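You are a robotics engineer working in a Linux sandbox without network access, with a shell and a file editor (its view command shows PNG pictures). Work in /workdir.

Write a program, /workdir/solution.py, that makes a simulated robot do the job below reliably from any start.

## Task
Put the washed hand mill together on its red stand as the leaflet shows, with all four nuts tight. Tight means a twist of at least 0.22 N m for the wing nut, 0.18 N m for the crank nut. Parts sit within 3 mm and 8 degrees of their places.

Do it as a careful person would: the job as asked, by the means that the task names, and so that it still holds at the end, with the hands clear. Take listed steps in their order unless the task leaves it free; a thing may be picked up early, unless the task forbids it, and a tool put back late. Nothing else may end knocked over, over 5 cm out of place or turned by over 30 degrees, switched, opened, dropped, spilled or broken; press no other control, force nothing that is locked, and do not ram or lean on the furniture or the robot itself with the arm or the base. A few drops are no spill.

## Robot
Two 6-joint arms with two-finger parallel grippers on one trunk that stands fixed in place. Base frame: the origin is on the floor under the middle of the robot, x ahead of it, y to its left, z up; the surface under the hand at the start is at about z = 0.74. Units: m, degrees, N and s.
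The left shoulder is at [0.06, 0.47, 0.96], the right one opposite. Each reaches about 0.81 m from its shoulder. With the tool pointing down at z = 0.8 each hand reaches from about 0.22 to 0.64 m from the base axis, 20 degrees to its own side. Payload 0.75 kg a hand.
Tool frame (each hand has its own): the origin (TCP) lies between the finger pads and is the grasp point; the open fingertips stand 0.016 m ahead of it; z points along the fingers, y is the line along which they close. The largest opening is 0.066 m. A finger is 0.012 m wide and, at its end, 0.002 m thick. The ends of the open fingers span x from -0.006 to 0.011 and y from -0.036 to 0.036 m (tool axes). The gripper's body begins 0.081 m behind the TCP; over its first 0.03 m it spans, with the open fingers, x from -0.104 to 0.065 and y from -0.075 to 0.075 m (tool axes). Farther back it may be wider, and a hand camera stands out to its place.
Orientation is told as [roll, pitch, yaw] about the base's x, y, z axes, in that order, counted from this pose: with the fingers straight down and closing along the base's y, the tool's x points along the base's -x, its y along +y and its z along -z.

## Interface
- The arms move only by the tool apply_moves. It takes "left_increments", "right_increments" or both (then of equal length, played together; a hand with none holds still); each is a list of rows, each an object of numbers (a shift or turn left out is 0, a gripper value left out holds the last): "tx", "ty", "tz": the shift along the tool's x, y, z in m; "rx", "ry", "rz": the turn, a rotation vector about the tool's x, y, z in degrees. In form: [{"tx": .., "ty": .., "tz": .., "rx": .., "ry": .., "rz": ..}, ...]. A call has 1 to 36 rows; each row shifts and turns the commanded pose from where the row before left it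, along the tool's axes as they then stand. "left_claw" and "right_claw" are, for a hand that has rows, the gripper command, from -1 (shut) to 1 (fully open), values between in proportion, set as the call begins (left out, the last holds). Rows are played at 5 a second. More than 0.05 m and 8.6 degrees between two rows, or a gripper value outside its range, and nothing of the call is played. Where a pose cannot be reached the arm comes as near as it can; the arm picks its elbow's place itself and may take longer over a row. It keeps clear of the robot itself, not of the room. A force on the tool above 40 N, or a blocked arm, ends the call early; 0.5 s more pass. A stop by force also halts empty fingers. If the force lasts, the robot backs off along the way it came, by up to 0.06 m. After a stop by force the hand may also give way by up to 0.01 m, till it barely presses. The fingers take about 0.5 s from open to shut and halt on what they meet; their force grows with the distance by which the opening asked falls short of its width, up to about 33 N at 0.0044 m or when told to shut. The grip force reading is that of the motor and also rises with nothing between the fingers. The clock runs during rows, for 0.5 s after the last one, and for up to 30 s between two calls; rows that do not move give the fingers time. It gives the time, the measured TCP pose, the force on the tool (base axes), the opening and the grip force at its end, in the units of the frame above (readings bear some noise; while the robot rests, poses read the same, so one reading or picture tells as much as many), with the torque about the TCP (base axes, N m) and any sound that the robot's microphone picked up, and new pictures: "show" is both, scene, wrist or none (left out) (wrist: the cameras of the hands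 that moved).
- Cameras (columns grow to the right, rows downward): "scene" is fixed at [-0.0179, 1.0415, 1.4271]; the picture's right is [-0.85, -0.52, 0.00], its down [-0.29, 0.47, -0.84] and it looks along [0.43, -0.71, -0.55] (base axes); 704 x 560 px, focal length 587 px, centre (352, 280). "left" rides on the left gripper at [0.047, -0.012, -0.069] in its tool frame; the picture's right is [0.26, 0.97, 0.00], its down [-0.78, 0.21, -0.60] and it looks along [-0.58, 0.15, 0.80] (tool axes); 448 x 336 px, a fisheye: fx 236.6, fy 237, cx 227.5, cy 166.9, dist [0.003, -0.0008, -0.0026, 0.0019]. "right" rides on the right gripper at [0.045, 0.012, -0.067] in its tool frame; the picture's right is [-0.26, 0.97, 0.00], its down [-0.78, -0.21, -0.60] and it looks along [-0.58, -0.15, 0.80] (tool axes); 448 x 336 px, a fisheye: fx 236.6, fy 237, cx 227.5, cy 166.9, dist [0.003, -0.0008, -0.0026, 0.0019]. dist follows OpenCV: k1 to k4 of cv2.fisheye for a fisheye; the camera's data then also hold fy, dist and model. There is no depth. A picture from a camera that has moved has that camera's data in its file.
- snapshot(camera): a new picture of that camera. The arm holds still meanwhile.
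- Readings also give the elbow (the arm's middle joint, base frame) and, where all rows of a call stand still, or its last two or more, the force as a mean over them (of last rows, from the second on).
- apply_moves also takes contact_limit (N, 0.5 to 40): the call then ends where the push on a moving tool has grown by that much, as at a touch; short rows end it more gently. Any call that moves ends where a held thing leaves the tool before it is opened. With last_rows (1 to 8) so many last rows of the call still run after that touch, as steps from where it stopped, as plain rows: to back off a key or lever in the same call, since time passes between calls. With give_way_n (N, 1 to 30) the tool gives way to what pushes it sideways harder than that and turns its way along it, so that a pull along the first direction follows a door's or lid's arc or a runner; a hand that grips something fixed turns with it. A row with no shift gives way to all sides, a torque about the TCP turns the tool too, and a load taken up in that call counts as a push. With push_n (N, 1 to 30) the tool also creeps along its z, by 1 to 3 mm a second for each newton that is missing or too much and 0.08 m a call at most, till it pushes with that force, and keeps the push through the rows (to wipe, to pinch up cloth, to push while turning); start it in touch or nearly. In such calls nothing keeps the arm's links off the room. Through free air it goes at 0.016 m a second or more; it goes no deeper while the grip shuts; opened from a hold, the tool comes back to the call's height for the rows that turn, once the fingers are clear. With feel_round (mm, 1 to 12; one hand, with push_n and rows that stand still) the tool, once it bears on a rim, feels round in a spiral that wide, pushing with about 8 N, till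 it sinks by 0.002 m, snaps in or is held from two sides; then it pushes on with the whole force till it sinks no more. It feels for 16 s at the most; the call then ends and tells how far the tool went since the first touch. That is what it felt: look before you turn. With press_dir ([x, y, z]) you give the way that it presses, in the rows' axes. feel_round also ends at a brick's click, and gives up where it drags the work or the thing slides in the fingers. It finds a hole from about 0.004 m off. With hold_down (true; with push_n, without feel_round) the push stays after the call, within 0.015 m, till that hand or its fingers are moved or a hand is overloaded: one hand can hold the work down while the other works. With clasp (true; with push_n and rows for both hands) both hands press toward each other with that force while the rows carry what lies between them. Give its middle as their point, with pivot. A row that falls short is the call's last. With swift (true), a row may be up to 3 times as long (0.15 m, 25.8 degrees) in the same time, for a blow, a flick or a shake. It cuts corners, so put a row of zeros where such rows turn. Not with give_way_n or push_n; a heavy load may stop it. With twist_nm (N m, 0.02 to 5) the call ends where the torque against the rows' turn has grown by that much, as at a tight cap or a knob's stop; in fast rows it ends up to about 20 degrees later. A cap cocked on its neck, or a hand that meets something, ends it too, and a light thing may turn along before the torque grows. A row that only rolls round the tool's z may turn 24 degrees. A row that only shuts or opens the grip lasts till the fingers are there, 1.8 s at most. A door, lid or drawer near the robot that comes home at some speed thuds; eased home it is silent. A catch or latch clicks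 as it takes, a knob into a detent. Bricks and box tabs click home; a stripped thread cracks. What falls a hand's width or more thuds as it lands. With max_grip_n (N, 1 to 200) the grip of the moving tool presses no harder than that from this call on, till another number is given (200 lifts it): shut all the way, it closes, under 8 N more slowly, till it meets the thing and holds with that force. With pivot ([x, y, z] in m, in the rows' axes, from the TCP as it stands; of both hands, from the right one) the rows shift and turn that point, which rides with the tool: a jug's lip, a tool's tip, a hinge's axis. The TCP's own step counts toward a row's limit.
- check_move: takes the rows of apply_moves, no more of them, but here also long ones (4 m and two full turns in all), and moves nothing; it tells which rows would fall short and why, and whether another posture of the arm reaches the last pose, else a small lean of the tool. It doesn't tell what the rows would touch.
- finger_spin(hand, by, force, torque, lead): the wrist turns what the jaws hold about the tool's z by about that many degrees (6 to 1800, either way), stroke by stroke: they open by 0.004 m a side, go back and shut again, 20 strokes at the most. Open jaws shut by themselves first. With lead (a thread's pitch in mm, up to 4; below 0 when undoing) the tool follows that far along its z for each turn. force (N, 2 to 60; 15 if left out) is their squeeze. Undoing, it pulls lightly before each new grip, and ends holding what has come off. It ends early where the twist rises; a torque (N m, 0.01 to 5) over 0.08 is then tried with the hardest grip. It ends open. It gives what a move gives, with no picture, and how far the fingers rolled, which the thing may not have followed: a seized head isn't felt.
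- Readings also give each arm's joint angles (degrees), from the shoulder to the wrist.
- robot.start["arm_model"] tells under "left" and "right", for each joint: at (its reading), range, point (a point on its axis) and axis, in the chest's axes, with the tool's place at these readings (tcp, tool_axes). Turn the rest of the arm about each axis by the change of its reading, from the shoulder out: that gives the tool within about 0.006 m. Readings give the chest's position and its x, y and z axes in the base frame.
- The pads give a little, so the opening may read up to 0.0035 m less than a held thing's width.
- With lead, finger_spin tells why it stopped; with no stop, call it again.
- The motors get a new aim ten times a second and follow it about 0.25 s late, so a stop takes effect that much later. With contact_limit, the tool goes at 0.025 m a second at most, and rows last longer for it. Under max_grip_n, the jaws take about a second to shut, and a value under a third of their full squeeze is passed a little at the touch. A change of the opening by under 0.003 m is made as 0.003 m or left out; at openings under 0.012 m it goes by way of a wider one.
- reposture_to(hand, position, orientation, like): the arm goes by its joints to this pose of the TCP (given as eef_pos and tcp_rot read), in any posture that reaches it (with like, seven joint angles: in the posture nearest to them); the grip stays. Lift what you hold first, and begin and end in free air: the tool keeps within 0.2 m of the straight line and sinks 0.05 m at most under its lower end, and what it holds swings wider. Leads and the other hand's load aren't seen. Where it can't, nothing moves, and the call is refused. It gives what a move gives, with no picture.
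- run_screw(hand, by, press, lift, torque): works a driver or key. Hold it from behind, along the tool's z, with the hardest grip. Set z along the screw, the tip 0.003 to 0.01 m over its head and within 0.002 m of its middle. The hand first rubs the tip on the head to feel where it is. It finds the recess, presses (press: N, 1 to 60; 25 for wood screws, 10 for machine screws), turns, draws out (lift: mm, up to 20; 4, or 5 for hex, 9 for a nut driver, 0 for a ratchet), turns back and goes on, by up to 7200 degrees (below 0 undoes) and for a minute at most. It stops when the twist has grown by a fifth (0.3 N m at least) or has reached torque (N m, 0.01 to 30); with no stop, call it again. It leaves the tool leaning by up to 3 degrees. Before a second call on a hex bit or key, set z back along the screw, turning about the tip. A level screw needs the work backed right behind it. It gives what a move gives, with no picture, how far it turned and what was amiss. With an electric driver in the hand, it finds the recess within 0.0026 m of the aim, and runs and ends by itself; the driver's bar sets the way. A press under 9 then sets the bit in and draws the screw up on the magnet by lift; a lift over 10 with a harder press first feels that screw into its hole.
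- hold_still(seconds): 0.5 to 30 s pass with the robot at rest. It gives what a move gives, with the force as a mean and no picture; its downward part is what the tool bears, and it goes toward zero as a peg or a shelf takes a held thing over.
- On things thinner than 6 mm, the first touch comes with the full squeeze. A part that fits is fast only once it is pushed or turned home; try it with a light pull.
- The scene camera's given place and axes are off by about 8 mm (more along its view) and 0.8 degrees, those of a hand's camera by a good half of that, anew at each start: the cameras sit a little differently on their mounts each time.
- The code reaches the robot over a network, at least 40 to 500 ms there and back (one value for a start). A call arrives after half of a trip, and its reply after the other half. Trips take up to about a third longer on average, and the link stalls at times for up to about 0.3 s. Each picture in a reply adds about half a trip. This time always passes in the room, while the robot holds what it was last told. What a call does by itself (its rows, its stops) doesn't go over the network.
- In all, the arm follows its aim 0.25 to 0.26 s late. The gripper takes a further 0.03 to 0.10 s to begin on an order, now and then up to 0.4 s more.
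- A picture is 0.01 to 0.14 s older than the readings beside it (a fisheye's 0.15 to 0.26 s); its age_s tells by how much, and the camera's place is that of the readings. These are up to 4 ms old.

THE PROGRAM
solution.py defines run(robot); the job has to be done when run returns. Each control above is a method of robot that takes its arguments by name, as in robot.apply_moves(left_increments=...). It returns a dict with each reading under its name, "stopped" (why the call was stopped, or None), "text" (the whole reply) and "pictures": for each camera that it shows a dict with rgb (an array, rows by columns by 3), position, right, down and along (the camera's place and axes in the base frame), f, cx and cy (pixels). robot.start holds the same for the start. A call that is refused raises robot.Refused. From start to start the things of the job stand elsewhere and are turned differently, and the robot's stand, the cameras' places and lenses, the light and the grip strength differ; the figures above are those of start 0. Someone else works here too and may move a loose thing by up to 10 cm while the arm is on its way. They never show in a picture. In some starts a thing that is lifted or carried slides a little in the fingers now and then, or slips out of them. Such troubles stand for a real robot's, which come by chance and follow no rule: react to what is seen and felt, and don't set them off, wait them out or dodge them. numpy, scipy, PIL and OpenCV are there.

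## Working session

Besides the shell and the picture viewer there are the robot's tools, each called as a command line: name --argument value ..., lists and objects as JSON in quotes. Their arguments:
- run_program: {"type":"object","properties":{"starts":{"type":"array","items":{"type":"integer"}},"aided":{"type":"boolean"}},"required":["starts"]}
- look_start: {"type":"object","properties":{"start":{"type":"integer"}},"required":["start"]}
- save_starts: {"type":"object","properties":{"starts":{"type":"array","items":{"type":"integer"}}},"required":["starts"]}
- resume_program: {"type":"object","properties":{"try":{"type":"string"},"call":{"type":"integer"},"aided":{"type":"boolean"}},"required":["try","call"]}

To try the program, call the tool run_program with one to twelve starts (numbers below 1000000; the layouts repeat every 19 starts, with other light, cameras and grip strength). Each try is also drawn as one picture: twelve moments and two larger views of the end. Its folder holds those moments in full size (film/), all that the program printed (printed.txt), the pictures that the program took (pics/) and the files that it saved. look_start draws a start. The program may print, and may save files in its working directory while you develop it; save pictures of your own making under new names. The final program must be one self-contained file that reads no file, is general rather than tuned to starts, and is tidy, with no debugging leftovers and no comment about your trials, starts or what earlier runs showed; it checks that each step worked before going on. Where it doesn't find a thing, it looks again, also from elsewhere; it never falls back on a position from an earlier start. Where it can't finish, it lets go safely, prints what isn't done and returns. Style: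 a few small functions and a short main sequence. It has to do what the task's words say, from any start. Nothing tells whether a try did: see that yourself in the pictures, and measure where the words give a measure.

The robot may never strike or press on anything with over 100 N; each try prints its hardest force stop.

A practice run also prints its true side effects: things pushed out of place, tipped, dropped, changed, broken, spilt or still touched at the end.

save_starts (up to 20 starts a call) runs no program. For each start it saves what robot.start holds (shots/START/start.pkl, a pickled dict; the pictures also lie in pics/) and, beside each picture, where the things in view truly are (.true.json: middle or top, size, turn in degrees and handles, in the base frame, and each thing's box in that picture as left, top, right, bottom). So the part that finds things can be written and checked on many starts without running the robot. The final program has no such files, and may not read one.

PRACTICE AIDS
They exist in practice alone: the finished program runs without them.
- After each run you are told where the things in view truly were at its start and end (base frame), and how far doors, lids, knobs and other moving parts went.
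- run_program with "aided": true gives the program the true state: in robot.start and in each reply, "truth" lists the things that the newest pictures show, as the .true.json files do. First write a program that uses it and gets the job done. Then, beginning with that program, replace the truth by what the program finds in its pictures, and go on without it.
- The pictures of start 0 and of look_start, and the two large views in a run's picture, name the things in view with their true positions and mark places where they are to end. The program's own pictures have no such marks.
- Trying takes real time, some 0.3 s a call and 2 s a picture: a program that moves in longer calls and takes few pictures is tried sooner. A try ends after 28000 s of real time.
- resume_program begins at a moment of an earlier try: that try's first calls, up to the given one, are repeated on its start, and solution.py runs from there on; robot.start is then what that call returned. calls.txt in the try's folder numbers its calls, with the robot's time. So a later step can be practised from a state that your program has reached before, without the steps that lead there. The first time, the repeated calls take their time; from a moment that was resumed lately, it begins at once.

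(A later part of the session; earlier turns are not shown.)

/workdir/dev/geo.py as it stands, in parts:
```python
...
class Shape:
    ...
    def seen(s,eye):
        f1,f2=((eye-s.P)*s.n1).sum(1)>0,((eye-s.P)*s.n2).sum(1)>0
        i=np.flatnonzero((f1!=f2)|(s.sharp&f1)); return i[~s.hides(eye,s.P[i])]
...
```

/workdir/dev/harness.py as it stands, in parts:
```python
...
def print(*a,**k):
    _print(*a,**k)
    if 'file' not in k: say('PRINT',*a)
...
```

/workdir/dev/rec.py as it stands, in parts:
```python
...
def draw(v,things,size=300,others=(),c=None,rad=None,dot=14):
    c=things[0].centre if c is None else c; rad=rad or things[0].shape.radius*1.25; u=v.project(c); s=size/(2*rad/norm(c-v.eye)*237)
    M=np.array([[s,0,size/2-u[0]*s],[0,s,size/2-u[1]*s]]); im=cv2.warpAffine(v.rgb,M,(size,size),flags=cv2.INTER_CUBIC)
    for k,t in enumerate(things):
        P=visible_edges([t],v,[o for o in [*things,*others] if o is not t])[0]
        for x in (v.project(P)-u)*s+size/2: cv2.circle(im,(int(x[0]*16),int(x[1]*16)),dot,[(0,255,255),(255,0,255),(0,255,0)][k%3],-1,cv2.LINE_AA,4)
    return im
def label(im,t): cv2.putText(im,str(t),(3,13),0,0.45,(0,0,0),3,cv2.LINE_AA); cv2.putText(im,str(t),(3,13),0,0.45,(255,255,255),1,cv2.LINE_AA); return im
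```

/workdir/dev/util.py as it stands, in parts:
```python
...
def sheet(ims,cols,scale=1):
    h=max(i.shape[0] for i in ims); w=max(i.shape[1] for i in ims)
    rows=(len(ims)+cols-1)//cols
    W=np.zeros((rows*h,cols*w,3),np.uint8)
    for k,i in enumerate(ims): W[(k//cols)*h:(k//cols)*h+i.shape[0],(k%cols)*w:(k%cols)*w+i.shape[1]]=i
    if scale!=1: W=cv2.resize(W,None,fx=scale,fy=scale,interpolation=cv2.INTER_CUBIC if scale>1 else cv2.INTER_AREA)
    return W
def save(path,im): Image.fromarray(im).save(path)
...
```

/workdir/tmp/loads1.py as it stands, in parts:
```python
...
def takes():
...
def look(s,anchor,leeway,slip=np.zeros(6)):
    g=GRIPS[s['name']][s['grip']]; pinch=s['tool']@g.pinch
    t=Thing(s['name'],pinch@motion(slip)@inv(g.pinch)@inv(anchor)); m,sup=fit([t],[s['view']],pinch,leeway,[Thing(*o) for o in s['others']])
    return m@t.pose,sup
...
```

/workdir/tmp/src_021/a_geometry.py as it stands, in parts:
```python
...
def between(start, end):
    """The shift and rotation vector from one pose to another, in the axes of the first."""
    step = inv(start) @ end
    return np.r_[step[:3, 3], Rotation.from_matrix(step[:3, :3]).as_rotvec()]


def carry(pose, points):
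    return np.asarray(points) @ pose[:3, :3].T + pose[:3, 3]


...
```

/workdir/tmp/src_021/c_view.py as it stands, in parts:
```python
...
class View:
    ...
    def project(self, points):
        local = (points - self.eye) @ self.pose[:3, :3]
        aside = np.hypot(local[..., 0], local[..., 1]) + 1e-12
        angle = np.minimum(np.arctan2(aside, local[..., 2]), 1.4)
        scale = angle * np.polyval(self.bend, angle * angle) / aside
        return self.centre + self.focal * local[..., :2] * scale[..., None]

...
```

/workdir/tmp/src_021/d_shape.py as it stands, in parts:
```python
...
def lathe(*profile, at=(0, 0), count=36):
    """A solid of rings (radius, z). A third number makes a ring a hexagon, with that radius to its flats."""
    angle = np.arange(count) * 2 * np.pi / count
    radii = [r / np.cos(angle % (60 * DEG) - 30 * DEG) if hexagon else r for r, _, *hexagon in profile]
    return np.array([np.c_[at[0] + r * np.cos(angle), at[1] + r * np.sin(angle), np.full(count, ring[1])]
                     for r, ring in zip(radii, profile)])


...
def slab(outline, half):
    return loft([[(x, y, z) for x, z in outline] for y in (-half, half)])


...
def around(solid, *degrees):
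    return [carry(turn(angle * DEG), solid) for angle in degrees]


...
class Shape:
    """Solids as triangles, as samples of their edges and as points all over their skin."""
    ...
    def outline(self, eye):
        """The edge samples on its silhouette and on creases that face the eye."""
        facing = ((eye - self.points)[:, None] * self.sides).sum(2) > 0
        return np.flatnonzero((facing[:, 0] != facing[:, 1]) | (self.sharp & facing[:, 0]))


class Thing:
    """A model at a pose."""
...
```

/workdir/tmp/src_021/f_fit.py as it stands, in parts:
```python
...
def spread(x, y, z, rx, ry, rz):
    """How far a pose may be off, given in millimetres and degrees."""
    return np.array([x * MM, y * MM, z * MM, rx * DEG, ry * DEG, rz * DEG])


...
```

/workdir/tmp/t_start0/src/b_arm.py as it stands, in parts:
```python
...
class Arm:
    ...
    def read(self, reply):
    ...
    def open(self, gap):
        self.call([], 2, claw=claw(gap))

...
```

View /workdir/tmp/s2.png

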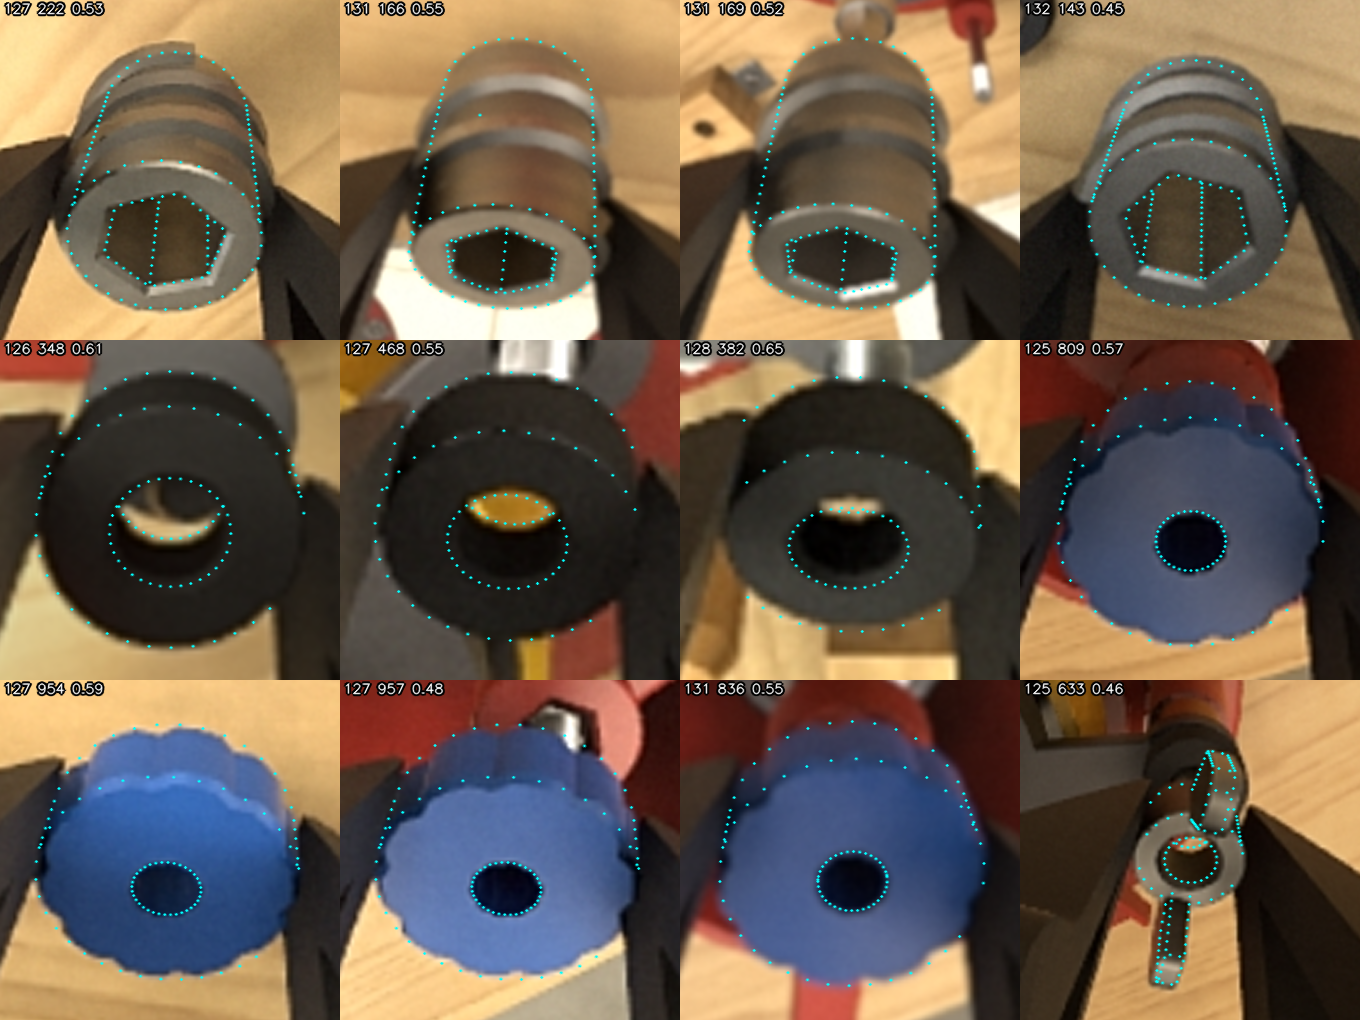

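```bash
cd /workdir && cat > tmp/loads4.py <<'E'
__name__='x'; exec(open('tmp/loads1.py').read())
F,TI,LO=spread(1,.5,.3,.3,.2,3),spread(.3,.1,.2,.1,.3,.3),spread(.5,.2,.5,.3,2,.5)
ALL=[T for T in takes() if T[0]['grip']==0]
def score(name,shape):
    SHAPES[name]=shape; S=[];D=[]
    for T in ALL:
        if T[0]['name']!=name: continue
        for s in T[1:3]:
            P,sup=look(s,T[0]['before'],spread(1,.5,.4,.1,.1,3)); S.append(sup); g=GRIPS[name][0]; pin=s['tool']@g.pinch
            Q,_=look(s,inv(P)@s['tool'],LO); D.append(between(pin,Q@T[0]['before']@g.pinch))
    D=np.median(D,0); return '%.3f'%np.mean(S),np.r_[D[:3]/MM,D[3:]/DEG]
for ri,ro,a,h in[(4.95,11,0,9),(5.2,10.7,0,9),(5.2,10.7,.2,8.8),(5.2,10.7,.4,8.6),(5.0,10.7,.4,8.6),(5.2,10.6,.3,8.7),(5.2,10.8,.4,8.6)]: print('buffer',ri,ro,a,h,*score('buffer',Shape(lathe((ri,a),(ro,a),(ro,h),(ri,h)))))
for ro,a,h in[(15.7,6.4,18),(15.3,6.4,18),(15.3,5.6,18),(15.3,7.2,18),(15.5,6.4,18),(15.5,7.2,18),(15.5,5.6,18),(15.1,6.4,18)]: print('nut',ro,a,h,*score('crank nut',Shape(lathe((4.1, 0), (10.6, 0), (10.6, a), (ro, a), (ro, h), (4.1, h)))))
for t,ri,ro,h in[(1.5,4.2,8.4,11.5),(1.9,4.2,8.4,11.5),(2.2,4.2,8.4,11.5),(1.9,4.5,8.4,11.5),(1.9,4.2,8.8,11.5),(1.9,4.2,8.4,12),(1.9,4.4,8.7,12),(2.1,4.4,8.9,12)]: print('wing',t,ri,ro,h,*score('wing nut',Shape(lathe((ri, 0), (ro, 0), (ro, h), (ri, h), count=24),*around(slab(WING, t), 0, 180), step=1.5 * MM)))
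E
OMP_NUM_THREADS=1 python3 tmp/loads4.py; grep -h "shut .* of \(16.8\|22.0\|31.4\|11.5\|38.6\) True" runs/022*/say.txt | awk '{print $5,$3}' | sort | uniq -c | awk '{printf "%s:%s x%s, ",$2,$3,$1}'
```

```text
buffer 4.95 11 0 9 0.514 [-0.8  0.6  0.7 -0.  -0.9  0.4]
buffer 5.2 10.7 0 9 0.550 [-0.5  0.6 -0.  -0.   0.   0.2]
buffer 5.2 10.7 0.2 8.8 0.545 [-0.4  0.5 -0.3  0.   0.1  0.2]
buffer 5.2 10.7 0.4 8.6 0.530 [-0.2  0.5 -0.4  0.  -0.4  0.2]
buffer 5.0 10.7 0.4 8.6 0.535 [-0.2  0.5 -0.4  0.  -0.9  0.2]
buffer 5.2 10.6 0.3 8.7 0.535 [-0.1  0.5 -0.6 -0.  -0.3  0.1]
buffer 5.2 10.8 0.4 8.6 0.539 [-0.4  0.5 -0.2  0.  -0.3  0.2]
nut 15.7 6.4 18 0.578 [-0.6  0.6  0.4  0.   2.7  0.2]
nut 15.3 6.4 18 0.593 [-0.1  0.8 -0.4  0.   1.6  0.1]
nut 15.3 5.6 18 0.607 [-0.4  0.7 -0.   0.   1.3 -0.2]
nut 15.3 7.2 18 0.575 [-0.2  0.8 -0.3  0.   1.5  0.1]
nut 15.5 6.4 18 0.589 [-0.3  0.6  0.1  0.   2.4  0.3]
nut 15.5 7.2 18 0.579 [-0.1  0.7 -0.1  0.   2.3  0.4]
nut 15.5 5.6 18 0.594 [-0.6  0.8  0.3  0.   1.7  0.2]
nut 15.1 6.4 18 0.598 [-0.4  0.7 -0.3  0.   1.  -0.4]
wing 1.5 4.2 8.4 11.5 0.461 [-0.1  0.6 -1.1 -0.  -1.2 -0.8]
wing 1.9 4.2 8.4 11.5 0.554 [ 0.   0.8 -1.3  0.1 -0.9 -0.4]
wing 2.2 4.2 8.4 11.5 0.547 [-0.3  0.8 -0.8 -0.1 -1.3  0. ]
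wing 1.9 4.5 8.4 11.5 0.561 [ 0.1  0.7 -1.3  0.1 -0.7 -0.4]
wing 1.9 4.2 8.8 11.5 0.597 [-0.1  0.7 -0.9  0.1 -0.7 -0.3]
wing 1.9 4.2 8.4 12 0.554 [ 0.1  0.7 -1.3  0.1 -0.8 -0.4]
wing 1.9 4.4 8.7 12 0.594 [-0.   0.6 -0.9  0.1 -0.6 -0.4]
wing 2.1 4.4 8.9 12 0.607 [-0.3  0.7 -0.4  0.1 -0.8 -0.1]
11.5:11.5 x4, 11.5:11.6 x1, 16.8:16.7 x3, 16.8:16.8 x8, 22.0:20.1 x3, 22.0:20.3 x3, 22.0:20.4 x3, 22.0:20.5 x1, 22.0:20.6 x5, 22.0:20.7 x1, 31.4:30.1 x3, 31.4:30.4 x24, 31.4:30.7 x5, 31.4:30.8 x3, 31.4:30.9 x1, 38.6:37.4 x9, 38.6:37.5 x40, 
```

```bash
cd /workdir && cat > tmp/loads5.py <<'E'
__name__='x'; exec(open('tmp/loads1.py').read())
np.set_printoptions(precision=2)
ALL=[T for T in takes() if T[0]['name']=='wing nut']
def mk(p):
    t,ri,ro,h=p[:4]; return Shape(lathe((ri, 0), (ro, 0), (ro, h), (ri, h), count=24),*around(slab(p[4:].reshape(-1,2), t), 0, 180), step=1.5 * MM)
p=np.r_[2.0,4.4,8.9,12,np.ravel(WING)]; SHAPES['wing nut']=mk(p)
S=[(s,T[0]['before']) for T in ALL for s in T[1:3]]
def score(p,refit=False):
    global S
    SHAPES['wing nut']=mk(p); R=[look(s,a,spread(1,.5,.3,.3,.5,3) if refit else spread(.1,.1,.05,.1,.1,.3)) for s,a in (S0 if refit else S)]
    if refit: S=[(s,inv(P)@s['tool']) for (s,_),(P,_) in zip(S,R)]
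    return np.mean([r[1] for r in R])
S0=S; print(len(S))
for it in range(3):
    score(p,True); best=score(p)
    for k in range(len(p)):
        for d in(1,-1):
            moved=False
            while True:
                q=p.copy(); q[k]+=d*(0.15 if k<3 else 0.4); s=score(q)
                if s>best+0.0007: p,best,moved=q,s,True
                else: break
            if moved: break
    print(best,p,flush=True)
score(p,True)
save('tmp/s2.png',sheet([draw(s['view'],[Thing('wing nut',s['tool']@inv(a))],300,dot=12) for s,a in S[1::4]][:12],4))
E
time OMP_NUM_THREADS=1 python3 tmp/loads5.py
```

```text
38
0.6737984935011233 [ 2.    5.15  8.9  12.    7.4   2.1  17.8   9.   19.3  19.5  18.   22.   10.7  22.    6.7  10.5 ]
0.6757226978073553 [ 2.    5.15  8.9  12.    7.4   2.1  17.8   9.   19.3  19.5  18.   22.   10.7  22.    6.7  10.5 ]
0.6757226978073553 [ 2.    5.15  8.9  12.    7.4   2.1  17.8   9.   19.3  19.5  18.   22.   10.7  22.    6.7  10.5 ]
real	0m55.020s
user	0m54.211s
sys	0m0.140s
```

View /workdir/tmp/s2.png

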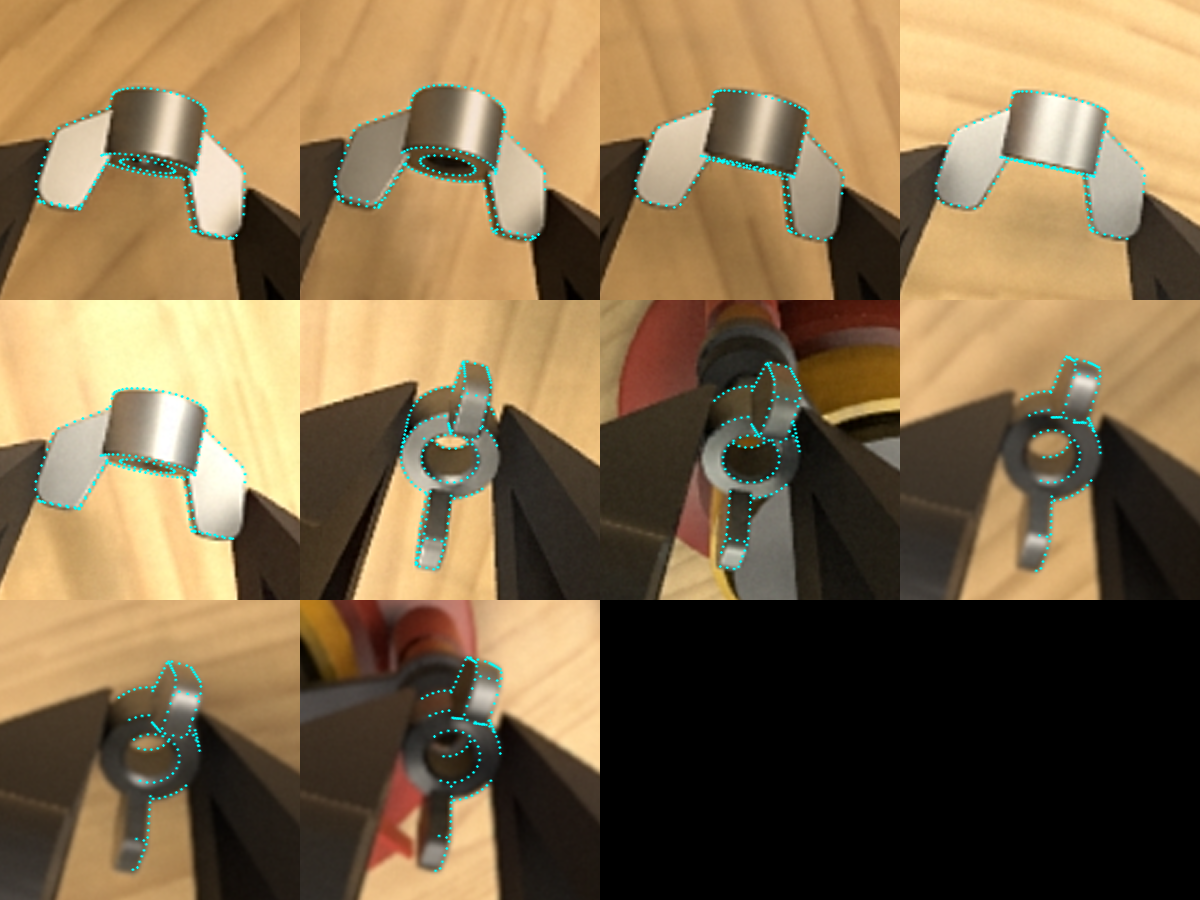

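```bash
cd /workdir && cat > tmp/loads6.py <<'E'
__name__='x'; exec(open('tmp/loads1.py').read())
ims=[]; seen=set()
for T in takes():
    s=T[-1] if len(T)<2 else T[1]
    if (s['run'],s['side']) in seen or s['name'] not in('spacer','wing nut','shaft'): continue
    seen.add((s['run'],s['side'])); v=s['view']; im=cv2.resize(v.rgb[60:300,110:350],None,fx=1.4,fy=1.4,interpolation=cv2.INTER_CUBIC)
    for f in v.fingers:
        P=carry(f.pose,f.shape.points[f.shape.outline(carry(inv(f.pose),v.eye))])
        for x in (v.project(P)-(110,60)+0.5)*1.4-0.5: cv2.circle(im,(int(x[0]*16),int(x[1]*16)),16,(0,255,255),-1,16,4)
    ims.append(label(im,f"{s['run']} {s['side']} {carry(inv(s['tool']),v.eye)/MM}"))
save('tmp/s2.png',sheet(ims[:12],4))
E
OMP_NUM_THREADS=1 python3 tmp/loads6.py
```

```text
(no output)
```

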